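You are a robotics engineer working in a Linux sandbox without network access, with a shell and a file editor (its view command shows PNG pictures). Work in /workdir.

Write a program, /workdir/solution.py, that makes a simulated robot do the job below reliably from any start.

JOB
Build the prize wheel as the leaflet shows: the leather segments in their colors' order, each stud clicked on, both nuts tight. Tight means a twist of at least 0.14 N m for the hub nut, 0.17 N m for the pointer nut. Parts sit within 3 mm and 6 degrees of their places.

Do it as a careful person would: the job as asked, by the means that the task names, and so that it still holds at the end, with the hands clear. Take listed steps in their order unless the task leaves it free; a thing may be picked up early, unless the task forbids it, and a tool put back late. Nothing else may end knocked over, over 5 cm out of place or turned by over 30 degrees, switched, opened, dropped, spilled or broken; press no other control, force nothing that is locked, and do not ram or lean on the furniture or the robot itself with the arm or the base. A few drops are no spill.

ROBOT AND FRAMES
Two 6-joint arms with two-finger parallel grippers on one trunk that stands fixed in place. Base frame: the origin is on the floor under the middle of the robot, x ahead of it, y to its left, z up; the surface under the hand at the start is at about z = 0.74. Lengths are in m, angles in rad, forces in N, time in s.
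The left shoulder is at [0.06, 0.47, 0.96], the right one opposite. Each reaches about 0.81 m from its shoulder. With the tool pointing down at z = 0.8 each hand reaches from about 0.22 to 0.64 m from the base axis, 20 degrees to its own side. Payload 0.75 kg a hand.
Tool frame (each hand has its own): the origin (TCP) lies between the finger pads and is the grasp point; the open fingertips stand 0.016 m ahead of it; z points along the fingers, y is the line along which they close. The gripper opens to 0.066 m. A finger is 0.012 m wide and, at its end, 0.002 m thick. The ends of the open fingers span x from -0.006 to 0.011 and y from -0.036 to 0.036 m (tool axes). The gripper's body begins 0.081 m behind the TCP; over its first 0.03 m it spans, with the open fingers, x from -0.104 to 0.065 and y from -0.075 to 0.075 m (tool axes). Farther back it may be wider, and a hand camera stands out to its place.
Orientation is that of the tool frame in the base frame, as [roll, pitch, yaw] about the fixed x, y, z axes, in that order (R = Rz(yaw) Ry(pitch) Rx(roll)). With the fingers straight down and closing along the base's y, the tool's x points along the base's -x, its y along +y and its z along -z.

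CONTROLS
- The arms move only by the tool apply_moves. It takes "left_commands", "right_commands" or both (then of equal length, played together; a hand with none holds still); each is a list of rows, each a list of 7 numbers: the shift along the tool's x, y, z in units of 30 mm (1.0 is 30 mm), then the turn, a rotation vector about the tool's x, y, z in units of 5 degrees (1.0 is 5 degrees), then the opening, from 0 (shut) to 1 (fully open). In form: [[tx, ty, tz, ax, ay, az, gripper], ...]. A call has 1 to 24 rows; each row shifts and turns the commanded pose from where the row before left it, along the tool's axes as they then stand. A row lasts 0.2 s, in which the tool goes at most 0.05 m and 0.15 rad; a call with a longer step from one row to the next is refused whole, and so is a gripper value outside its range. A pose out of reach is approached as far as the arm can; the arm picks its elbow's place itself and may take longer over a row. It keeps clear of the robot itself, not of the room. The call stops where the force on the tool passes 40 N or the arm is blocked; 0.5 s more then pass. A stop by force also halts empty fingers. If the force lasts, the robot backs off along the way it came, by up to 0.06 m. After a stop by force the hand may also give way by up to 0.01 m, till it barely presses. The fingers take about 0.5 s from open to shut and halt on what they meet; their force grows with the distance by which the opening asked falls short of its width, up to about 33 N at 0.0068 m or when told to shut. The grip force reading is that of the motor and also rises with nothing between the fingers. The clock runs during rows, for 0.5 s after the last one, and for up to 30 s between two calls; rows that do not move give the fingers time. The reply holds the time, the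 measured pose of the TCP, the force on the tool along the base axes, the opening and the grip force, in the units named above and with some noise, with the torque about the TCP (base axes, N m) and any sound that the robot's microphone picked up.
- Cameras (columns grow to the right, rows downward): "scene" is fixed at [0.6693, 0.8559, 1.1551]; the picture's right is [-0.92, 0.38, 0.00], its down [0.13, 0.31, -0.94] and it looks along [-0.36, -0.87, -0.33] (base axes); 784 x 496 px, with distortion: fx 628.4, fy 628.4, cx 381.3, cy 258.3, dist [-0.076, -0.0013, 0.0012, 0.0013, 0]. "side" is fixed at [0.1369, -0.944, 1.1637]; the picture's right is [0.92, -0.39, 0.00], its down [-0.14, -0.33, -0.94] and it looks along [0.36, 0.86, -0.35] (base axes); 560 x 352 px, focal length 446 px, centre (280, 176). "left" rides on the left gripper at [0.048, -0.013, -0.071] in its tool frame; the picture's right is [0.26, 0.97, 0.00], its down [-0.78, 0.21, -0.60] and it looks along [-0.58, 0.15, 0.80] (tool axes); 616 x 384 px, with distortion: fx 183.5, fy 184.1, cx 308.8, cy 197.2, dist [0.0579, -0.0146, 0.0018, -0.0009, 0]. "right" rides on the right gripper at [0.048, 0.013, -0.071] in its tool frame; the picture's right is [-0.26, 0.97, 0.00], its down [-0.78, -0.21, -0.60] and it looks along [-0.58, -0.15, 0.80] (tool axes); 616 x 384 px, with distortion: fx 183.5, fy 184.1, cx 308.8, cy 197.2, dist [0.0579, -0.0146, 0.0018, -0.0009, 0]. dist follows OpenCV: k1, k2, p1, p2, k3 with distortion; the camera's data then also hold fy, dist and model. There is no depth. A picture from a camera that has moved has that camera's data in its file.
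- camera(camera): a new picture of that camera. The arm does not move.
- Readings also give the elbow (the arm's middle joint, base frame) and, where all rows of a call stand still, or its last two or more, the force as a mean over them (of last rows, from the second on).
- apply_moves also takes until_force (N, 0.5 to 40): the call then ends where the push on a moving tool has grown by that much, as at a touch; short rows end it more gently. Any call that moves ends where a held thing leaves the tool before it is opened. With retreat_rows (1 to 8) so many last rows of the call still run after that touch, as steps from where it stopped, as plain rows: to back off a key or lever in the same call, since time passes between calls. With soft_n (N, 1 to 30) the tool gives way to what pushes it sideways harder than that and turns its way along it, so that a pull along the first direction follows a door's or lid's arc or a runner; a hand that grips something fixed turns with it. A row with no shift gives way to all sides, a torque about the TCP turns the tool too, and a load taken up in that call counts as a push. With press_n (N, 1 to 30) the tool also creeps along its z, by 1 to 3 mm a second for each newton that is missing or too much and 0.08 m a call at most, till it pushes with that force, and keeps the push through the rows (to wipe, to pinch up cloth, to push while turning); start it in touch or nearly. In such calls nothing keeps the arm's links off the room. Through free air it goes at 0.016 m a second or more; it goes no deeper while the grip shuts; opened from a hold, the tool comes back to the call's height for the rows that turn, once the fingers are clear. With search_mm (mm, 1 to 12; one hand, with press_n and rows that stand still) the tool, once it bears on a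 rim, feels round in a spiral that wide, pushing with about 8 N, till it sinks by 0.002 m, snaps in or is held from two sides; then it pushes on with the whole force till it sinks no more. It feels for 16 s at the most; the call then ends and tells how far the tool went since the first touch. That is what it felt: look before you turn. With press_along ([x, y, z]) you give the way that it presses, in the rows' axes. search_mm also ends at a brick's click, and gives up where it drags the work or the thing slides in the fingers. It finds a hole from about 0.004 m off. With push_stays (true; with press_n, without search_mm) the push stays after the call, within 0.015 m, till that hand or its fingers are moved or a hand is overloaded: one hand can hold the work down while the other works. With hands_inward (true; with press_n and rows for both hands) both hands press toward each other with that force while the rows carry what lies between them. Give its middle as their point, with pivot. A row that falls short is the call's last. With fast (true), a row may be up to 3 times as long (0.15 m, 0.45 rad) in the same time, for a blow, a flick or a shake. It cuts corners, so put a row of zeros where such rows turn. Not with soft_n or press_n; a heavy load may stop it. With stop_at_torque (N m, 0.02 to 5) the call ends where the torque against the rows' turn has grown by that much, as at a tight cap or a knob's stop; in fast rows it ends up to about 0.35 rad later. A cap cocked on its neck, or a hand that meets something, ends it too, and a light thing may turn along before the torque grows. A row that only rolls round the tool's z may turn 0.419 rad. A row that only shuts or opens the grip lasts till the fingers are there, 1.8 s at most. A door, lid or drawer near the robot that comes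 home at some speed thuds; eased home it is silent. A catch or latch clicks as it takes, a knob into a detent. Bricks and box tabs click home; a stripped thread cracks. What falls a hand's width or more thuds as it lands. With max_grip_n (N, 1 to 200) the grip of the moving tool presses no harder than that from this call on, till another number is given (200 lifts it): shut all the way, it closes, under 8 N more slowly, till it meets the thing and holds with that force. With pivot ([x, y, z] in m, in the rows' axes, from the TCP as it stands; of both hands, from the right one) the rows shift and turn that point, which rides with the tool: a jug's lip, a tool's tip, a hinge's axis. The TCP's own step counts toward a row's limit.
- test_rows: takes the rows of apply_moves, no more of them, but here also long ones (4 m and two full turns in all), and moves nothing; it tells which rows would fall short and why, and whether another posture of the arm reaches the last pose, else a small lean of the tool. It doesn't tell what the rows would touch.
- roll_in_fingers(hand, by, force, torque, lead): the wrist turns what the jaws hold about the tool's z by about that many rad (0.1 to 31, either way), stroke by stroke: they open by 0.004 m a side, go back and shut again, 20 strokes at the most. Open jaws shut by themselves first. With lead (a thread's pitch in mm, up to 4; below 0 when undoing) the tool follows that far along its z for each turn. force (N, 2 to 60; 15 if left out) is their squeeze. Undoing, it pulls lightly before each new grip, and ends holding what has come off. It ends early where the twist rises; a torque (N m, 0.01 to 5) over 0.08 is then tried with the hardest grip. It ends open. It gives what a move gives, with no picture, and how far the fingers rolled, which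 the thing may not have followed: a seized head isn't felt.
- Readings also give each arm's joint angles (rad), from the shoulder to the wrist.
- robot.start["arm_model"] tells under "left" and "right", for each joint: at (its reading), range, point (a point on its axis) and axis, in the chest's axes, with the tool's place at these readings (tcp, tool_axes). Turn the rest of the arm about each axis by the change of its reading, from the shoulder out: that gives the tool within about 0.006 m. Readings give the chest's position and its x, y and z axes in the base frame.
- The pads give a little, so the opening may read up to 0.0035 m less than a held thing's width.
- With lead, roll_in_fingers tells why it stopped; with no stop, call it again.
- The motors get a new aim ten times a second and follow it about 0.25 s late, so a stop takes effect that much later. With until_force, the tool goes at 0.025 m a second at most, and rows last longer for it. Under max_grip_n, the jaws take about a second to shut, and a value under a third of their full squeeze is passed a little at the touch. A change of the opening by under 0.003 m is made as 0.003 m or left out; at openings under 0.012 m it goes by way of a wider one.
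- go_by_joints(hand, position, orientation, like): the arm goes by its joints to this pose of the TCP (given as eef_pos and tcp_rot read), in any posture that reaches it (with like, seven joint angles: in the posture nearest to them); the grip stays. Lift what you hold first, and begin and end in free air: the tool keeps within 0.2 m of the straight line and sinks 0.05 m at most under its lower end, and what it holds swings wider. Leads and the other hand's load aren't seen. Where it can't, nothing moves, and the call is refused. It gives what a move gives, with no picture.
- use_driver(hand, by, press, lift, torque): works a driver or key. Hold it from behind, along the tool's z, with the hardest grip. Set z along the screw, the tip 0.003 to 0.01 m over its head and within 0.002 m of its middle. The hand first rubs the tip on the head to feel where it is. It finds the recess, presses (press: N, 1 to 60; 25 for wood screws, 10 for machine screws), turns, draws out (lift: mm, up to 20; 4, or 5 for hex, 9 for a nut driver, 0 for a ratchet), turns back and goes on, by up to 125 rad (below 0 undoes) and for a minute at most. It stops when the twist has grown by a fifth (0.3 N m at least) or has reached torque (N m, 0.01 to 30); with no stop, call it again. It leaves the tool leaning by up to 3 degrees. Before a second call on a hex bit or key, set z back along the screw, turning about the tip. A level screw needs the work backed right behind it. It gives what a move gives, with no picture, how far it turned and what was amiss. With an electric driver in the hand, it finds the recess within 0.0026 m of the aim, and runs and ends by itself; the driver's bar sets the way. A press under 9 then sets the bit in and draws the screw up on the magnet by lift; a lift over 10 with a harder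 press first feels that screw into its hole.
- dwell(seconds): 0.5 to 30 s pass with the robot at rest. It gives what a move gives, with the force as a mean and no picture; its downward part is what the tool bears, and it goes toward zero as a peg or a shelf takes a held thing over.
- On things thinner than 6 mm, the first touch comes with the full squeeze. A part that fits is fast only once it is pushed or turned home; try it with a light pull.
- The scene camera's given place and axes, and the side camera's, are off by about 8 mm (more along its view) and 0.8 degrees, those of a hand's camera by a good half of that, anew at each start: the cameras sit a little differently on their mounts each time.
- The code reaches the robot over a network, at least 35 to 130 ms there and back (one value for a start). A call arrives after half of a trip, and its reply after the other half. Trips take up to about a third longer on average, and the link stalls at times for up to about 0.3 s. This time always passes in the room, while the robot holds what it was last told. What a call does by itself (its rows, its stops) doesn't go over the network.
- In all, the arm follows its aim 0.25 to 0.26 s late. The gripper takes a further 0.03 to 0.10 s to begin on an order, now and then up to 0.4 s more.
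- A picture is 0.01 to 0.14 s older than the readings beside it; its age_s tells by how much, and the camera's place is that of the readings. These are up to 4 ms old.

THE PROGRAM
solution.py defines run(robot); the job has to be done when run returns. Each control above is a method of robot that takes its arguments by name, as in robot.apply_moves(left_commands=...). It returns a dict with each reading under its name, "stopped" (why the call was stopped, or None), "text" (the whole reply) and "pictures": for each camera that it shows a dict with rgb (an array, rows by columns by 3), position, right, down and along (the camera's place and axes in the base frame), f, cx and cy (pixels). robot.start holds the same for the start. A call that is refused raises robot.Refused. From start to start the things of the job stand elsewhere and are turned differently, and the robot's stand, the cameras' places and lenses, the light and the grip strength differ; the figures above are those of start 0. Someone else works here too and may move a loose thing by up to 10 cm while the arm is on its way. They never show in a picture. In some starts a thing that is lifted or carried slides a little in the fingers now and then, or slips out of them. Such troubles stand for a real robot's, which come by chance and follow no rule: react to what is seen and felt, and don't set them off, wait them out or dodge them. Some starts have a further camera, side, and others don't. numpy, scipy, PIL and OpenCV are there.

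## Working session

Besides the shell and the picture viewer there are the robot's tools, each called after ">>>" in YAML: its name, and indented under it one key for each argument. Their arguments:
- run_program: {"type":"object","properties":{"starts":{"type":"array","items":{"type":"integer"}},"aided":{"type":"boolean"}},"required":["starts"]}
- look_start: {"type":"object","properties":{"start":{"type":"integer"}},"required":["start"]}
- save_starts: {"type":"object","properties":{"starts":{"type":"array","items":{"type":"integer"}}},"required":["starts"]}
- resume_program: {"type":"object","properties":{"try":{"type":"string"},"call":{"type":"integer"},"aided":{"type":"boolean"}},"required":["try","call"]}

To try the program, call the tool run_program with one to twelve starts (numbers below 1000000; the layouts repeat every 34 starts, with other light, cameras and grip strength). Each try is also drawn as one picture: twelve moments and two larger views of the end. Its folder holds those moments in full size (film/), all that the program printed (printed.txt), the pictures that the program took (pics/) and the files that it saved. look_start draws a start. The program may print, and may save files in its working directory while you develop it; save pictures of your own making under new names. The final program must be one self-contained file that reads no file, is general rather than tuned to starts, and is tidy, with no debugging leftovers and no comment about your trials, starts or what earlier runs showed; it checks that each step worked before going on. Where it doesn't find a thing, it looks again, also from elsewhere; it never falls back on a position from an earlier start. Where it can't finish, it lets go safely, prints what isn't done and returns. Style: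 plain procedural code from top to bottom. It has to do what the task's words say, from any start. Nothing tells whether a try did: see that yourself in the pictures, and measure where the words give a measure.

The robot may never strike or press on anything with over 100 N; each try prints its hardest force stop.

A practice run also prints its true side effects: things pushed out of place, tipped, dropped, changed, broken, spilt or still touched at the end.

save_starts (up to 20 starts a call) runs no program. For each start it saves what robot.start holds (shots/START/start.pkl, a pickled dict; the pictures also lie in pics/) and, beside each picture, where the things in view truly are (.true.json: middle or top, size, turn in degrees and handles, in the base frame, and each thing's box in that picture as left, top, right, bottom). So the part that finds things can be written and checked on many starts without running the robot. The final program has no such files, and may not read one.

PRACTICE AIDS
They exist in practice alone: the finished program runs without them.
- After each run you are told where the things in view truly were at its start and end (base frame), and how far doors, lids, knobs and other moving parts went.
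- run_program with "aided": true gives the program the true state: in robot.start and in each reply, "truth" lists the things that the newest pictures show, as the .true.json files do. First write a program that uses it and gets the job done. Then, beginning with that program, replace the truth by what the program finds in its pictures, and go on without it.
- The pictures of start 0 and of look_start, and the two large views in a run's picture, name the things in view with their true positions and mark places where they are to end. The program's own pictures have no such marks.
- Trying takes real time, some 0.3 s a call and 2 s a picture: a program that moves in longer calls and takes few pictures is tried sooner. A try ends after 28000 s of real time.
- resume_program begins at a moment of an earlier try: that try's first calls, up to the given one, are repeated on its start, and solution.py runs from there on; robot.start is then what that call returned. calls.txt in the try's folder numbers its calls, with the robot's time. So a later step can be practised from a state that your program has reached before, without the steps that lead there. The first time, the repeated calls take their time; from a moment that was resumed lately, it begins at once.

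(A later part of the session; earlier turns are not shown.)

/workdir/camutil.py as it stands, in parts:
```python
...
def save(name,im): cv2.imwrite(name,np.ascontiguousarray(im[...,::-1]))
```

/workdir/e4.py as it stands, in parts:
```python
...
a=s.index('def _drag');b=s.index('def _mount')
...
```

View /workdir/runs/037_start288/film.png

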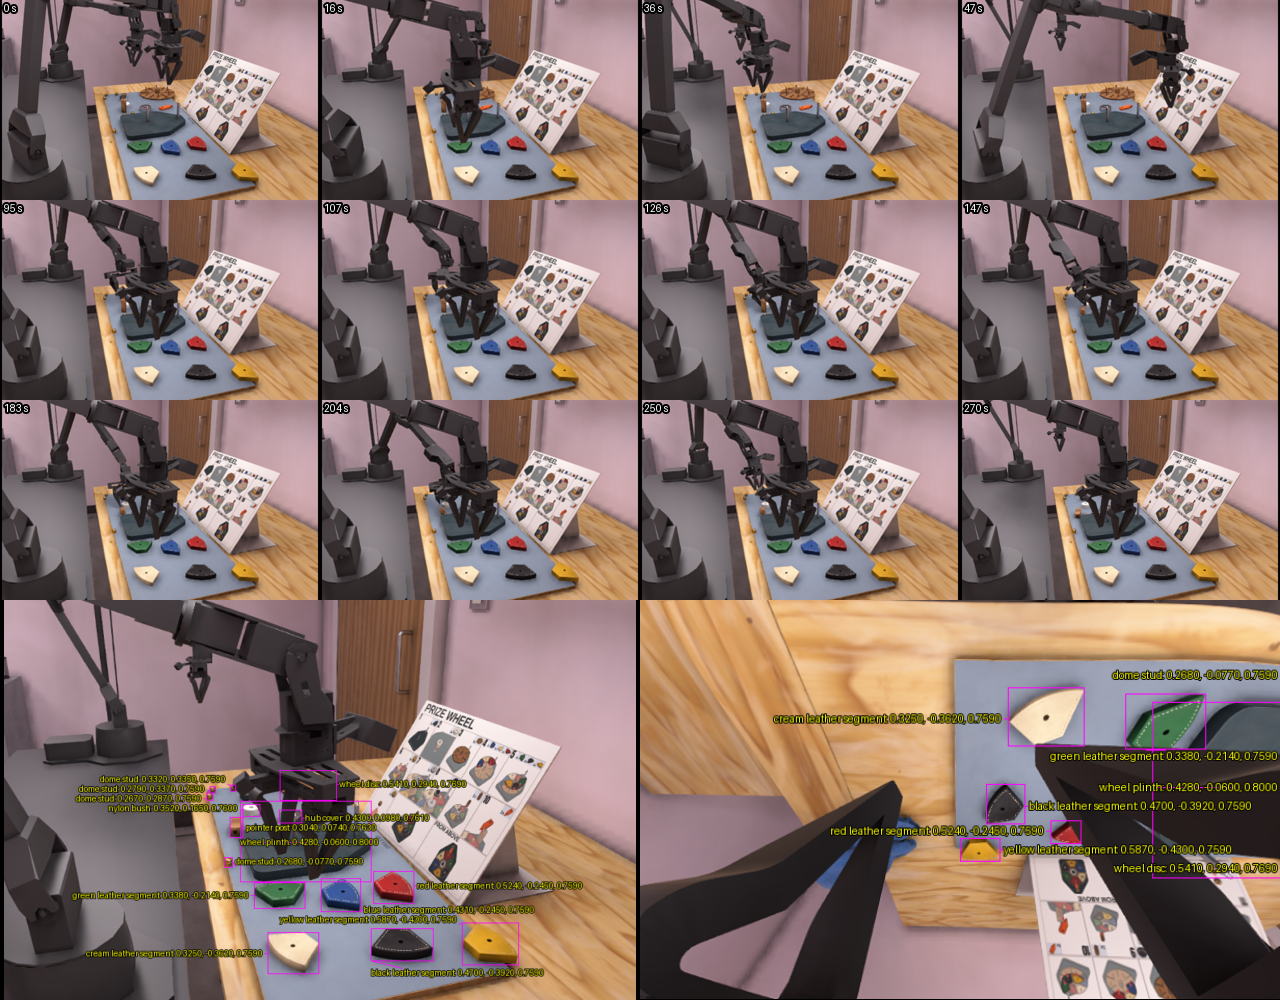

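```bash
cd /workdir && cat src/h_handling.py
```

```text
# ---------------------------------------------------------------- keeping track of the parts

def unsettle(thing, amount):
    """Allows for a thing having moved by some millimetres in the ways that are open to it."""
    if thing.parent in world.hands.values():
        loosen(thing, amount * np.array([MM, 0.1 * MM, MM, 0.003, 0.03, 0.003]), place(thing.parent) @ pose(PAD))
    elif thing.mounted:
        loosen(thing, amount * MM / PIN_CIRCLE * np.r_[0, 0, 0, 0, 0, thing.kind == 'disc'])
        unsettle(thing.parent, amount / 2)
    else:
        loosen(thing, amount * np.array([MM, MM, 0.05 * MM, 0.001, 0.001, 0.3 * MM / thing.shape.radius]),
               pose(middle(thing)))


def check_for_slip(view, thing):
    """Takes a held thing to have slid in the fingers if it then fits the view clearly better."""
    covariance, score = world.covariance.copy(), thing.score
    unsettle(thing, 3)
    if not track(view, thing, score + 0.13):
        world.covariance, thing.score = covariance, score
    log('slip check', score, thing.score)


def look(hand, *things):
    """Takes a picture and fits things in it. Each thing's `seen` tells whether the picture bore it out."""
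    view, things = snap(hand), list(dict.fromkeys(things))
    for thing in things:
        thing.seen = track(view, thing)
        if thing.seen is False and thing.kind != 'mat':
            unsettle(thing, 5)
            thing.seen = track(view, thing)
        elif thing.seen and thing is hand.held and thing.score < 0.8:
            check_for_slip(view, thing)
    log('look', *('%s%s%.0f' % (t.name[:4].strip() + t.name[5:6] * (t.kind == 'stud'), {True: '+', False: '-', None: '?'}[t.seen], t.score * 100) for t in things))
    signs = [thing.seen for thing in wheel() if thing in things]
    if False in signs and True not in signs:
        world.things['plinth'].sure = False
        raise Trouble('the wheel is not where it was')
    return view


def check_colours(view):
    """Corrects the wheel's angle by whole sectors where the colours of its segments say so."""
    disc, to_camera = world.things.get('disc'), inverse(place(view.hand.camera))
    free, votes = open_pixels(view, blockers(view, world.things.values()), 5), np.zeros(6)
    for sectors, segment in itertools.product(range(6), mounted('segment')):
        frame = to_camera @ turned(place(disc), sectors * 60 * DEG) @ segment.local
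        pixels = project(view, carry(frame, level(circle(13), 14)[None] * MM)).astype(np.float32)
        colours, shown = (cv2.remap(image, pixels, None, cv2.INTER_NEAREST) for image in (colour_map(view), free))
        votes[sectors] += np.mean(shown * (colours == list(COLOURS).index(segment.name)))
    log('colours', votes.round(1))
    if votes.max() > 2 * votes[0] + 0.5:
        disc.local = turned(disc.local, votes.argmax() * 60 * DEG)


def vantage(hand, point, distance, twist=0.0):
    """A free pose of the tool that points at a spot from about that far."""
    way = outward(hand, point)
    choices = itertools.product((0, 0.02, 0.04, 0.07, 0.1, 0.15, 0.2), range(0, 50, 8))
    for extra, tilt in sorted(choices, key=lambda choice: choice[0] + choice[1] * MM):
        tool = pose(point, tool_axes(way + twist, tilt * DEG, way)) @ pose([0.02, 0, -distance - extra])
        if strain(hand, tool) < np.inf and room(tool, FULL_OPENING) > 0.012:
            return tool
    raise Trouble('there is no place to look from')


def views_of(point, distance, twists, *things):
    """Pictures of a point from several sides, in which the mat and some things are fitted."""
    hand = nearest_hand(point)
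    hand.grip, views = 1.0, []
    for twist in twists:
        travel(hand, vantage(hand, point, distance, twist * DEG))
        views.append(look(hand, world.things['mat'], *things))
    return views


def examine(name, point):
    """Looks closely at whether and how a part lies at a point."""
    kind, floor = PARTS[name][0], floor_height(point)
    point, landmarks = np.r_[point[:2], floor + 8 * MM], wheel() if floor > MAT else []
    if kind in CIRCLES:
        return match_part(name, views_of(point, 0.035, (-110, 0, 110), *landmarks), point)
    views = views_of(point, 0.035 + SHAPES[kind].radius, (-60, 60), *landmarks)
    return find_part(name, views, max(floor, MAT), True, point)


def spots_in(name, views, on_wheel=False):
    """Where views suggest that a part lies, beside the wheel or on it."""
    if PARTS[name][0] in CIRCLES:
        spots = round_spots(views, PARTS[name][0], [world.things.get(name)] + wheel() * on_wheel)
        return [point for point in spots if (floor_height(point) > MAT) == on_wheel][:2]
    floor = floor_height(carry(place(world.things['plinth']), 0.06 * X)) if on_wheel else MAT
    return [middle(world.things[name])] if find_part(name, views, floor, True) else []


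def likely_places(name):
    """Yields places at which a part may lie, looking ever wider for it."""
    if name in world.things:
        last_seen = middle(world.things[name])
        yield last_seen
        yield from spots_in(name, views_of(np.r_[last_seen[:2], floor_height(last_seen)], 0.13, (-110, 0, 110)))
    if name != 'plinth':
        hub = carry(place(world.things['plinth']), [0.02, 0, 0.04])
        yield from spots_in(name, views_of(hub, 0.1, (-110, 0, 110), *wheel()), True)
    for twist in (-80, 0):
        views = survey(twist)
        yield from spots_in(name, views)
        for other in [thing for thing in world.things.values() if thing.name in PARTS and thing not in wheel()]:
            if other.kind not in CIRCLES and not other.mounted:
                find_part(other.name, views, MAT, True)
        yield from spots_in(name, views)


def locate(name):
    """Makes sure of where and how a loose part lies."""
    if not (name in world.things and world.things[name].sure):
        if not any(examine(name, point) for point in likely_places(name)):
            raise Trouble(f'the {name} is not to be found')
        log('located', name, middle(world.things[name]), 'lean %.0f' % (lean(place(world.things[name])) / DEG), truth_near(world.things[name]))
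    world.things[name].sure = True
    return world.things[name]


def locate_wheel():
    """Finds the plinth again, with all that is on it, near where it stood."""
    plinth, choices = world.things['plinth'], []
    before, doubt = plinth.local, np.r_[0.015, 0.015, 0.3 * MM, 0.003, 0.003, 0.25]
    view = views_of(carry(before, 0.04 * Z), 0.14, [0])[0]
    for x, y, yaw in itertools.product(np.arange(-0.1, 0.11, 0.025), np.arange(-0.1, 0.11, 0.025), (-0.35, 0, 0.35)):
        plinth.local = nudge(before, np.array([x, y, 0, 0, 0, yaw]))
        frame = inverse(place(view.hand.camera)) @ plinth.local
        fit = fit_shape(view, plinth.shape, frame, frame, np.diag(np.square(doubt + 0.002)), blockers(view, [plinth]),
                        (12, 12, 9, 6, 4, 2))
        if fit and fit.count > 150:
            choices.append((fit.score, gap(before, place(view.hand.camera) @ fit.frame) * [1, 1, 0, 0, 0, 1]))
    score, step = max(choices, key=lambda choice: choice[0], default=(0, None))
    plinth.local = nudge(before, step) if score > 0.55 else before
    log('wheel found', score, step is not None and mmdeg(step))
    forget(plinth, doubt * [0.3, 0.3, 1, 1, 1, 0.2])
    for disc in mounted('disc'):
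        unsettle(disc, 12)
    check_colours(look(view.hand, *wheel()))
    for thing in wheel():
        thing.sure = True


def lose(thing):
    """Notes that a part lies loose somewhere below where it was."""
    hang(thing, None)
    thing.local = rested(thing.shape, thing.local[:3, :3], middle(thing))
    thing.mounted = thing.sure = thing.fast = False


# ---------------------------------------------------------------- picking and placing

def ways_over(tool, height):
    """Poses short of another, from straight above it to drawn back along the fingers."""
    return [raised(backed(tool, share * height), (1 - share) * height) for share in np.linspace(0, 1, 5)]


def over(hand, tool, height):
    """A pose above another, drawn back along the fingers as far as the arm's reach demands."""
    ways = ways_over(tool, height)
    return next((way for way in ways if reachable(hand, way, 0.1)), ways[-1])


def way_in(hand, tool, opening):
    """The pose from which the open fingers come to a grip most freely."""
    def merit(start):
        shift = (start - tool)[:3, 3]
        rooms = [min(room(pose(share * shift) @ tool, opening), 8 * MM) for share in (0.2, 0.35, 0.5, 1)]
        return sum(rooms) - 0.3 * norm(shift[:2])
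    ways = ways_over(tool, 0.02)
    slanted = [pose(aside * MM * np.cross(tool[:3, 1], Z)) @ ways[0] for aside in (-9, -5, 5, 9)]
    return max([way for way in ways + slanted if reachable(hand, way, 0.1)] or ways[-1:], key=merit)


def same_turn(frame, like):
    """A round part's pose, turned about its axis to resemble another."""
    between = inverse(frame) @ like
    return turned(frame, np.arctan2(between[1, 0] - between[0, 1], between[0, 0] + between[1, 1]))


def grips(hand, thing):
    """Whether the shut fingers stand as far apart as a thing is wide."""
    return abs(hand.opening + 1.2 * MM - thing.shape.width) < 3.5 * MM


def grasp(thing, plan):
    """Shuts the fingers on a thing."""
    hand, first, opening = plan.hand, place(thing), approach_opening(thing)
    hand.grip = opening / FULL_OPENING

    def goal():
        return (place(thing) if thing.shape.symmetry else same_turn(place(thing), first)) @ plan.grip

    def short_by():
        return (place(hand) - goal())[2, 3]

    world.failed_grips.append(goal())
    travel(hand, over(hand, goal(), 0.06))
    look(hand, thing, world.things['mat'])
    if thing.seen is False:
        thing.sure = False
        raise Trouble(f'the {thing.name} is not where it was')
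    poise(hand, way_in(hand, goal(), opening), goal(), 3 * MM)
    look(hand, thing)
    if thing.seen is False or room(goal(), opening) < -1 * MM or not reachable(hand, goal(), 0.1):
        thing.sure = thing.seen
        log('plan fails', thing.seen, room(goal(), opening), joints_at(hand, goal()))
        raise Trouble(f'the {thing.name} cannot be gripped as planned')
    above = way_in(hand, goal(), opening)
    poise(hand, above, goal(), 0.7 * MM)
    creep(hand, (goal() - above)[:3, 3] + (above - place(hand))[2, 3] * Z)
    log('grasp', thing.name, mmdeg(gap(goal(), place(hand))), 'short %.1f' % (short_by() * 1e3), 'way', ((above - goal())[:3, 3] * 1e3).round())
    if short_by() > 3.5 * MM:
        creep(hand, (1 * MM - short_by()) * Z)
        log('on', 'short %.1f' % (short_by() * 1e3), force(hand))
    if short_by() > 4 * MM:
        thing.sure = False
        raise Trouble(f'the fingers are held up beside the {thing.name}')
    set_grip(hand, 0)
    if not grips(hand, thing):
        log('opening', hand.opening)
        thing.sure = False
        raise Trouble(f'the fingers missed the {thing.name}')
    world.failed_grips.pop()


def centre_in_fingers(hand, thing):
    """Lets the filter learn that a gripped thing lies midway between the pads."""
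    point = np.array(GRIPS[thing.kind][0]) * MM
    row = (adjoint(pose(-carry(thing.local, point)) @ thing.local) @ relative_sway(thing, hand))[1:2]
    correct(row / (0.4 * MM), -carry(thing.local, point)[1:2] / (0.4 * MM))


def take(thing, plan):
    """Grips a thing and lifts it."""
    hand = plan.hand
    grasp(thing, plan)
    hang(thing, hand)
    hand.held, thing.mounted = thing, False
    loosen(thing, np.r_[0.8 * MM, 3 * MM, 0.5 * MM, 0.02, 0.02, 0.04], place(hand) @ pose(PAD))
    centre_in_fingers(hand, thing)
    glide(hand, over(hand, place(hand), 0.03))
    look(hand, thing)
    log('held', hand.opening, mmdeg(gap(inverse(plan.grip), thing.local)))
    check_hold(hand)


def check_hold(hand):
    if not grips(hand, hand.held):
        raise Trouble(f'the {hand.held.name} has slipped')


def open_and_back_off(hand, thing):
    relax(hand)
    set_grip(hand, release_opening(thing))
    glide(hand, over(hand, place(hand), 0.04))


def put_down(hand, target):
    """Leaves the held thing on the mat."""
    thing = hand.held

    def goal():
        frame = target if lean(target) > 5 * DEG or thing.shape.symmetry else same_turn(target, place(thing))
        return set_on_floor(thing, inverse(thing.local), frame @ inverse(thing.local))

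    travel(hand, over(hand, set_on_floor(thing, inverse(thing.local), target @ inverse(thing.local)), 0.025))
    unsettle(thing, 1)
    look(hand, thing, world.things['mat'])
    check_hold(hand)
    glide(hand, raised(goal(), 3 * MM))
    glide(hand, goal(), force=-1.5 * Z)
    log('put down', mmdeg(gap(goal(), place(hand))))
    hang(thing, None)
    hand.held = None
    open_and_back_off(hand, thing)
    if lean(place(thing)) < 50 * DEG:
        upright = rested(thing.shape, same_turn(np.eye(4), place(thing))[:3, :3], middle(thing))
        put_thing(thing.name, thing.kind, upright, np.diag(np.square([2 * MM, 2 * MM, 0.3 * MM, 0.003, 0.003, 0.05])))
        look(hand, thing)
    thing.sure = lean(target) < 5 * DEG and thing.seen


def stroke(thing, plan, push):
    """Moves a thing by pressing the fingertips on its top."""
    hand, before = plan.hand, place(thing)
    hand.grip = plan.opening / FULL_OPENING
    travel(hand, over(hand, plan.tools[0], 0.035))
    look(hand, thing)
    if thing.seen is False and not thing.mounted:
        thing.sure = False
        raise Trouble(f'the {thing.name} is not where it was')
    tools = [place(thing) @ inverse(before) @ tool for tool in plan.tools]
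    glide(hand, raised(tools[0], 5 * MM))
    glide(hand, tools[0], force=-push * Z)
    start = place(hand)
    follow(hand, [joints_at(hand, tool) for tool in tools[1:] + tools[-1:]], force=-push * Z)
    log('stroke', mmdeg(gap(tools[0], start)), mmdeg(gap(tools[-1], place(hand))))
    end = place(hand)
    relax(hand)
    glide(hand, over(hand, place(hand), 0.04))
    return start, end


def wheel_turn():
    return heading(world.things['disc'].local[:3, 0])


def turn_wheel(goal, tolerance):
    """Dials the wheel to an angle on the plinth."""
    disc = world.things['disc']
    for _ in range(8):
        rest = wrap(goal - wheel_turn())
        log('wheel', rest / DEG)
        if abs(rest) < tolerance:
            return
        step = rest / np.ceil(abs(rest) / (75 * DEG))
        plan = plan_dial(step) or plan_dial(step / 2)
        if plan is None:
            raise Trouble('the wheel is out of reach')
        tips = [carry(inverse(place(disc)) @ tool, FINGERTIP.mean(0)) for tool in stroke(disc, plan, 3.5)]
        disc.local = turned(disc.local, wrap(heading(tips[1]) - heading(tips[0])))
        unsettle(disc, 3 + 5 * abs(step))
        D.before = wheel_turn()
        check_colours(look(plan.hand, *wheel()))
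        log('dial error', wrap(wheel_turn() - D.before) / DEG, truth_line(['disc']))
    raise Trouble('the wheel does not turn as it should')


def bring_nearer(thing):
    """Gets a part that no good grip suits into the open: it is slid if flat, or else taken at full stretch."""
    plan = plan_slide(thing) if thing.kind in ('segment', 'arrow') else None
    if plan:
        start, end = stroke(thing, plan, 5)
        thing.local, thing.sure = end @ inverse(start) @ thing.local, False
        return
    hand = nearest_hand(middle(thing))
    plan = plan_move(thing, free_places(thing, hand, hand, footprint(thing)), 50, bounds=UTMOST_RANGE)
    if plan is None:
        thing.sure = False
        raise Trouble(f'the {thing.name} is out of reach')
    log('UTMOST', thing.name, plan.hand.name, plan.tilt, plan.cost, plan.target[:3, 3])
    take(thing, plan)
    put_down(plan.hand, plan.target)


def set_aside(thing, lane):
    """Moves a loose part out of a lane, if it can be gripped."""
    hand = nearest_hand(middle(locate(thing.name)))
    if lean(place(thing)) > 30 * DEG:
        plan = plan_righting(thing, lane)
    else:
        plan = plan_move(thing, free_places(thing, hand, hand, lane))
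    if plan:
        log('ASIDE', thing.name, plan.hand.name, plan.cost, plan.target[:3, 3])
        take(thing, plan)
        put_down(plan.hand, plan.target)


def drag(handle, plan):
    """Slides the plinth over the mat by a handle on its spindle."""
    plinth, hand = world.things['plinth'], plan.hand
    log('DRAG', hand.name, plan.tilt, plan.shift)
    grasp(handle, plan)
    start, lag = place(hand), 0
    goal = pose(plan.shift) @ start
    for _ in range(4):
        path = np.array(line(hand, place(hand), goal, 0.008)) + lag
        follow(hand, [*path, path[-1]], force=2.5 * plan.shift / norm(plan.shift) - 2 * Z)
        log('dragged', (place(hand) - start)[:3, 3], force(hand))
        lag += joints_at(hand, goal) - hand.joints
        if norm((goal - place(hand))[:2, 3]) < 6 * MM:
            break
    relax(hand)
    plinth.local = pose((carry(place(hand), PAD) - carry(start, PAD)) * [1, 1, 0]) @ plinth.local
    loosen(plinth, [3 * MM, 3 * MM, 0, 0, 0, 0.03 + 0.6 * norm(plan.shift)])
    unsettle(world.things['disc'], 5)
    open_and_back_off(hand, handle)
    travel(hand, vantage(hand, place(plinth)[:3, 3] + 0.06 * Z, 0.11, 0.0))
    check_colours(look(hand, world.things['mat'], *wheel()))
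    log('plinth', place(plinth)[:3, 3], heading(place(plinth)[:3, 0]) / DEG, truth_line(['plinth', 'disc']))


def move_plinth(handle, rate):
    """Clears the plinth's way and slides it, for as long as that improves its place."""
    fixed = [thing for thing in world.things.values() if thing.name not in PARTS]
    for _ in range(5):
        plan = plan_drag(handle, rate, fixed)
        if plan is None:
            return
        for thing in plan.in_way:
            set_aside(thing, plan.lane)
            fixed.append(thing)
        if not plan.in_way:
            drag(handle, plan)
```

```bash
cd /workdir && cat src/f_motion.py; ls runs/037_start288/ runs/037_start288/pics | head -100
```

```text
# ---------------------------------------------------------------- moving an arm

FULL_OPENING = 0.066
TRAVEL_HEIGHT = 0.878
JOINT_STIFFNESS = np.array([43, 265, 227, 10.4, 37, 10.4])
STRETCH = np.array([[0, 0, -1, 0, -0.7, 0], [0, 0.2, 0, 0, 0, 0]])
PAD = np.array([3.5, 0, 11]) * MM
SURVEY = ((0.29, 0.1, 0.96, 15), (0.37, 0.06, 0.97, 15), (0.46, 0.14, 0.96, 15), (0.52, 0.27, 0.95, 150),
          (0.56, 0.4, 0.95, 15), (0.45, 0.44, 0.96, 15), (0.31, 0.42, 0.96, 15))


def begin_motion(robot):
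    world.robot, world.clicks, world.failed_grips = robot, 0, []
    for hand in world.hands.values():
        hand.slack, hand.grip, hand.reply = np.zeros(6), 1.0, robot.start
        hand.command = hand.joints - droop(hand, hand.joints)[0]


def joints_at(hand, tool):
    """The joint readings at which the tool truly has a pose."""
    return joints_for(hand.side, inverse(place(hand.parent)) @ tool, LINKS + hand.errors[6:]) - hand.errors[:6]


def tool_at(hand, joints):
    return place(hand.parent) @ chain(hand.side, joints + hand.errors[:6], LINKS + hand.errors[6:])[0]


def reachable(hand, tool, stretch=0.0):
    """Whether the joints allow a pose, with the arm straighter than is good for it by some radians."""
    joints, (low, high) = joints_at(hand, tool), JOINT_RANGE + stretch * STRETCH
    return (joints > low).all() and (joints < high).all()


def levers(hand, joints, point):
    """How fast each joint moves a point of the tool."""
    frame, motions = chain(hand.side, joints)
    return motions[:3, :6] + np.cross(motions[3:, :6].T, carry(frame, point)).T


def droop(hand, joints):
    """How far the joints sag under the arm's weight, and how far their friction lets them trail."""
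    speeds = levers(hand, joints, -0.1 * Z)
    sag = -speeds[2] * [0, 0.04, 0.033, 0, 0, 0]
    return sag, np.array([0.0022 / norm(speeds[:, 0]), -0.026 * speeds[2, 1], 0.008, 0.003, 0.003, 0.0045])


def free_joints(hand):
    """Where the joints come to rest under their present aim if nothing touches the arm."""
    sag, play = droop(hand, hand.joints)
    return hand.command + sag - play * hand.slack


def anchor(hand, share=1.0):
    """Infers from the readings of a free arm where its motors aim."""
    hand.command = hand.command + share * (hand.joints - free_joints(hand))


def recall(hand):
    """Puts the arm of the estimate where the last readings have it."""
    hand.opening = hand.reply[hand.name + '_grip_width']
    set_joints(hand, joints_for(hand.side, inverse(hand.shoulder) @ tool_reading(hand.reply, hand.name)))


def take_reply(hand, reply):
    hand.reply = reply
    recall(hand)
    world.clicks += any(line.startswith('heard') and 'snap' in line for line in reply['text'].splitlines())
    if 'commanded pose is now the measured one' in reply['text']:
        hand.command, hand.slack = hand.joints, np.zeros(6)


def drive(hand, path, **options):
    """Sends the motors' aim through a list of joint angles. Tells whether a torque that was asked for ended it."""
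    rows = []
    for joints in path:
        start, frame = hand.command, chain(hand.side, hand.command)[0]
        whole = gap(frame, chain(hand.side, joints)[0])
        count = int(max(norm(whole[:3]) / 0.04, norm(whole[3:]) / 0.13, abs(joints - start).max() / 0.16)) + 1
        for share in np.arange(1, count + 1) / count:
            before, frame = frame, chain(hand.side, start + share * (joints - start))[0]
            rows.append([*(gap(before, frame) / np.repeat([0.03, 5 * DEG], 3)).tolist(), float(hand.grip)])
        hand.command, hand.slack = joints, np.clip(hand.slack + (joints - start) / droop(hand, joints)[1], -1, 1)
    for first in range(0, len(rows), 24):
        take_reply(hand, world.robot.apply_moves(**{hand.name + '_commands': rows[first:first + 24]}, **options))
        if hand.reply['stopped']:
            anchor(hand, 'commanded pose is now the measured one' not in hand.reply['text'])
            if 'stop_at_torque' in options and 'limit' not in hand.reply['stopped']:
                return True
            raise Trouble(f'the {hand.name} arm was {hand.reply["stopped"].split(";")[0]}')
        if 'out of reach' in hand.reply['text']:
            anchor(hand)
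            raise Trouble(f'the {hand.name} arm cannot go where it should')
    return False


def follow(hand, path, force=None, learn=0.5, **options):
    """Moves the joints along a path in spite of sag and friction, bearing on what it touches with a force.

    learn is how far the end of the path may be trusted to lie in free air.
    """
    aims, before, slack = [], free_joints(hand), hand.slack
    for joints in path:
        sag, play = droop(hand, joints)
        if force is not None:
            joints = joints + force @ levers(hand, joints, PAD) / JOINT_STIFFNESS
        slack = np.where(abs(joints - before) > 5e-4, np.sign(joints - before), slack)
        aims.append(joints - sag + play * slack)
        before = joints
    stopped = drive(hand, aims, **options)
    anchor(hand, learn if force is None else 0.0)
    return stopped


def line(hand, start, goal, spacing=0.02):
    """Joint angles along a straight move of the tool."""
    step = gap(start, goal)
    count = int(max(norm(step[:3]) / spacing, norm(step[3:]) / 0.1)) + 1
    return [joints_at(hand, nudge(start, step * share)) for share in np.arange(1, count + 1) / count]


def glide(hand, goal, spacing=0.02, **options):
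    follow(hand, line(hand, place(hand), goal, spacing), **options)


def inch(hand, goal, count=1):
    """Moves the joints on by just as much as takes the tool to a near goal."""
    step = joints_at(hand, goal) - hand.joints
    follow(hand, free_joints(hand) + np.outer(np.arange(1, count + 1) / count, step), learn=0)


def swing(hand, point, shift):
    """Moves a point of the tool by a small level shift with the wrist alone, which has little friction."""
    wrist = carry(place(hand), -LINKS[2] * Z)
    lever = carry(place(hand), point) - wrist
    shift = np.r_[shift, -shift @ lever[:2] / lever[2]]
    inch(hand, pose(wrist, spin(np.cross(lever, shift) / (lever @ lever))) @ pose(-wrist) @ place(hand))


def poise(hand, goal, onward, tolerance):
    """Brings a free tool to a goal, each joint coming from the side that suits going on to another pose."""
    joints, point = joints_at(hand, goal), hand.held.local[:3, 3] if hand.held else PAD
    ways = np.where(joints_at(hand, onward) - joints < -1e-3, -1, 1)
    run_up = ways * droop(hand, joints)[1] * [1, 0.5, 1, 1, 1, 1]
    for attempt in range(7):
        miss = carry(place(hand), point) - carry(goal, point)
        if (hand.slack == ways)[1:3].all() and norm(miss) < 3 * MM and norm(gap(goal, place(hand))[3:]) < 1.3 * DEG:
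            if norm(miss[:2]) < tolerance:
                return
            swing(hand, point, -miss[:2])
            log('swing', ((carry(place(hand), point) - carry(goal, point)) * 1e3).round(1))
        else:
            path = line(hand, place(hand), goal)[:-1]
            follow(hand, path + [joints - share * run_up for share in (1, 1, 0.99, 0.6, 0.3, 0.1, 0)], learn=0)
            log('poise', ((carry(place(hand), point) - carry(goal, point)) * 1e3).round(1))
            if attempt and (place(hand) - goal)[2, 3] > 8 * MM:
                raise Trouble(f'something is in the way of the {hand.name} hand')
            anchor(hand, 0.7)


def creep(hand, shift):
    """Moves a poised tool on by a short shift, slowly and with no joint turning back."""
    inch(hand, pose(shift) @ place(hand), int(norm(shift) / 0.004) + 1)


def relax(hand):
    """Takes all push out of the arm, which friction then holds where it is."""
    drive(hand, [hand.joints - droop(hand, hand.joints)[0]])
    hand.slack = np.zeros(6)


def set_grip(hand, opening, squeeze=200):
    """Opens or shuts the fingers on the spot."""
    hand.grip = min(opening / FULL_OPENING, 1.0)
    rows = [[0] * 6 + [float(hand.grip)]]
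    take_reply(hand, world.robot.apply_moves(**{hand.name + '_commands': rows}, max_grip_n=squeeze))


def lowest(hand, tool):
    """How far down the gripper and its load reach."""
    points = [carry(tool, GRIPPER_CORNERS)]
    if hand.held:
        points.append(carry(tool @ hand.held.local, hand.held.shape.points))
    return np.vstack(points)[:, 2].min()


def aloft(hand, tool):
    """The pose raised over all parts, and drawn toward the shoulder if it is too far out there."""
    tool = raised(tool, max(0.0, TRAVEL_HEIGHT - lowest(hand, tool)))
    inward = (hand.shoulder - tool)[:3, 3] * [1, 1, 0]
    while joints_at(hand, tool)[2] < JOINT_RANGE[0, 2] - 0.15 and norm(tool[:2, 3] - hand.shoulder[:2, 3]) > 0.3:
        tool = pose(0.005 * inward) @ tool
    return tool


def sweep(hand, goal):
    """Takes the tool up, over everything and down to a goal."""
    start, end = aloft(hand, place(hand)), aloft(hand, goal)
    path = line(hand, place(hand), start, 0.035)
    twists = joints_at(hand, start)[5], joints_at(hand, end)[5]
    wrists = [carry(frame, -LINKS[2] * Z) for frame in (start, end)]
    count = int(max(norm(wrists[1] - wrists[0]) / 0.07, abs(twists[1] - twists[0]) / 0.25, 2)) + 1
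    for share in np.arange(1, count + 1) / count:
        axis = (1 - share) * start[:3, 2] + share * end[:3, 2]
        axes = tool_axes(0, np.arctan2(norm(axis[:2]), -axis[2]), heading(axis))
        joints = joints_at(hand, pose((1 - share) * wrists[0] + share * wrists[1] + LINKS[2] * axes[:, 2], axes))
        joints[5] = (1 - share) * twists[0] + share * twists[1]
        path.append(joints_at(hand, aloft(hand, tool_at(hand, joints))))
    follow(hand, path + path[-1:] + line(hand, end, goal, 0.03), learn=1.0)


def park(hand):
    rest = pose([0.28, -0.5 * hand.side, 0.98], tool_axes(0))
    if norm((place(hand) - rest)[:3, 3]) > 0.05:
        sweep(hand, rest)


def travel(hand, goal):
    """Takes the tool to a goal, with the other arm out of the way."""
    for other in world.hands.values():
        if other is not hand:
            park(other)
    sweep(hand, goal)


def snap(hand):
    view = make_view(hand, world.robot.camera(camera=hand.name)['pictures'][hand.name])
    enter(view)
    return view


def outward(hand, point):
    return heading(np.asarray(point) - hand.shoulder[:3, 3])


def span(hand, points):
    """The level distance of points from a hand's shoulder."""
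    return norm(np.asarray(points)[..., :2] - hand.shoulder[:2, 3])


def nearest_hand(point):
    return min(world.hands.values(), key=lambda hand: span(hand, point))


def survey(twist=0):
    """Pictures of the whole work area from both hands, with the cameras turned by some degrees."""
    views = []
    for hand in world.hands.values():
        hand.grip = 1.0
        for x, y, z, yaw in SURVEY:
            point = np.array([x, -hand.side * y - 0.05, z])
            goals = (pose(point, tool_axes((yaw + twist) * DEG * hand.side, tilt * DEG, outward(hand, point)))
                     for tilt in range(0, 45, 4))
            goal = next((goal for goal in goals if reachable(hand, goal)), None)
            if goal is not None:
                travel(hand, goal)
                views.append(snap(hand))
    return views
runs/037_start288/:
calls.txt
drives.pkl
film
film.png
log.txt
pics
printed.txt
snap001.pkl
snap002.pkl
snap003.pkl
snap004.pkl
snap005.pkl
snap006.pkl
snap007.pkl
snap008.pkl
snap009.pkl
snap010.pkl
snap011.pkl
snap012.pkl
snap013.pkl
snap014.pkl
snap015.pkl
snap016.pkl
snap017.pkl
snap018.pkl
snap019.pkl
snap020.pkl
snap021.pkl
snap022.pkl
snap023.pkl
snap024.pkl
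snap025.pkl
snap026.pkl
snap027.pkl
snap028.pkl
snap029.pkl
snap030.pkl
snap031.pkl
snap032.pkl
snap033.pkl
snap034.pkl
snap035.pkl
snap036.pkl
snap037.pkl
snap038.pkl
snap039.pkl
snap040.pkl
solution.py
st_end.pkl
st_survey.pkl

runs/037_start288/pics:
000_left.json
000_left.png
000_right.json
000_right.png
000_scene.json
000_scene.png
000_side.json
000_side.png
004_left.json
004_left.png
006_left.json
006_left.png
008_left.json
008_left.png
012_left.json
012_left.png
016_left.json
016_left.png
018_left.json
018_left.png
021_left.json
021_left.png
025_right.json
025_right.png
027_right.json
027_right.png
029_right.json
029_right.png
034_right.json
034_right.png
038_right.json
038_right.png
040_right.json
040_right.png
043_right.json
043_right.png
046_left.json
046_left.png
048_left.json
048_left.png
056_left.json
056_left.png
060_left.json
060_left.png
063_left.json
063_left.png
066_left.json
```

```bash
cd /workdir && ls runs/037_start288/pics | tail -40 | tr '\n' ' '; python3 - <<'E'
from PIL import Image
import glob
fs=sorted(glob.glob('runs/037_start288/pics/*_left.png'))
print(fs)
sel=[f for f in fs if int(f.split('/')[-1][:3])>=46][:6]
W=Image.new('RGB',(616*2,384*3))
for i,f in enumerate(sel): W.paste(Image.open(f),((i%2)*616,(i//2)*384))
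W.save('/tmp/a.png')
E
head -80 runs/037_start288/calls.txt | cut -c1-200 | tail -45
```

```text
071_left.json 071_left.png 075_left.json 075_left.png 077_left.json 077_left.png 080_left.json 080_left.png 088_left.json 088_left.png 091_left.json 091_left.png 095_left.json 095_left.png 097_left.json 097_left.png 104_left.json 104_left.png 108_left.json 108_left.png 111_left.json 111_left.png 114_left.json 114_left.png 120_left.json 120_left.png 124_left.json 124_left.png 127_left.json 127_left.png 130_left.json 130_left.png 138_left.json 138_left.png 142_left.json 142_left.png 144_left.json 144_left.png 146_left.json 146_left.png ['runs/037_start288/pics/000_left.png', 'runs/037_start288/pics/004_left.png', 'runs/037_start288/pics/006_left.png', 'runs/037_start288/pics/008_left.png', 'runs/037_start288/pics/012_left.png', 'runs/037_start288/pics/016_left.png', 'runs/037_start288/pics/018_left.png', 'runs/037_start288/pics/021_left.png', 'runs/037_start288/pics/046_left.png', 'runs/037_start288/pics/048_left.png', 'runs/037_start288/pics/056_left.png', 'runs/037_start288/pics/060_left.png', 'runs/037_start288/pics/063_left.png', 'runs/037_start288/pics/066_left.png', 'runs/037_start288/pics/071_left.png', 'runs/037_start288/pics/075_left.png', 'runs/037_start288/pics/077_left.png', 'runs/037_start288/pics/080_left.png', 'runs/037_start288/pics/088_left.png', 'runs/037_start288/pics/091_left.png', 'runs/037_start288/pics/095_left.png', 'runs/037_start288/pics/097_left.png', 'runs/037_start288/pics/104_left.png', 'runs/037_start288/pics/108_left.png', 'runs/037_start288/pics/111_left.png', 'runs/037_start288/pics/114_left.png', 'runs/037_start288/pics/120_left.png', 'runs/037_start288/pics/124_left.png', 'runs/037_start288/pics/127_left.png', 'runs/037_start288/pics/130_left.png',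 'runs/037_start288/pics/138_left.png', 'runs/037_start288/pics/142_left.png', 'runs/037_start288/pics/144_left.png', 'runs/037_start288/pics/146_left.png']
36 94.7 s camera
37 97.3 s apply_moves
38 97.4 s camera
39 98.4 s apply_moves
40 100.4 s apply_moves
41 102.1 s apply_moves
42 103.1 s apply_moves
43 107.0 s apply_moves
44 107.3 s camera
45 112.9 s apply_moves
46 113.7 s apply_moves
47 113.8 s camera
48 119.1 s apply_moves
49 119.2 s camera
50 121.6 s apply_moves
51 123.7 s apply_moves
52 123.8 s camera
53 125.8 s apply_moves
54 126.9 s apply_moves
55 131.8 s apply_moves
56 131.9 s camera
57 137.6 s apply_moves
58 138.6 s apply_moves
59 138.7 s camera
60 143.9 s apply_moves
61 144.1 s camera
62 146.8 s apply_moves
63 146.9 s camera
64 148.1 s apply_moves
65 150.2 s apply_moves
66 152.0 s apply_moves
67 153.1 s apply_moves
68 158.6 s apply_moves
69 159.5 s apply_moves
70 159.6 s camera
71 165.3 s apply_moves
72 166.1 s apply_moves
73 166.2 s camera
74 173.0 s apply_moves
75 174.2 s apply_moves
76 174.3 s camera
77 176.8 s apply_moves
78 176.9 s camera
79 177.9 s apply_moves
80 180.0 s apply_moves
```

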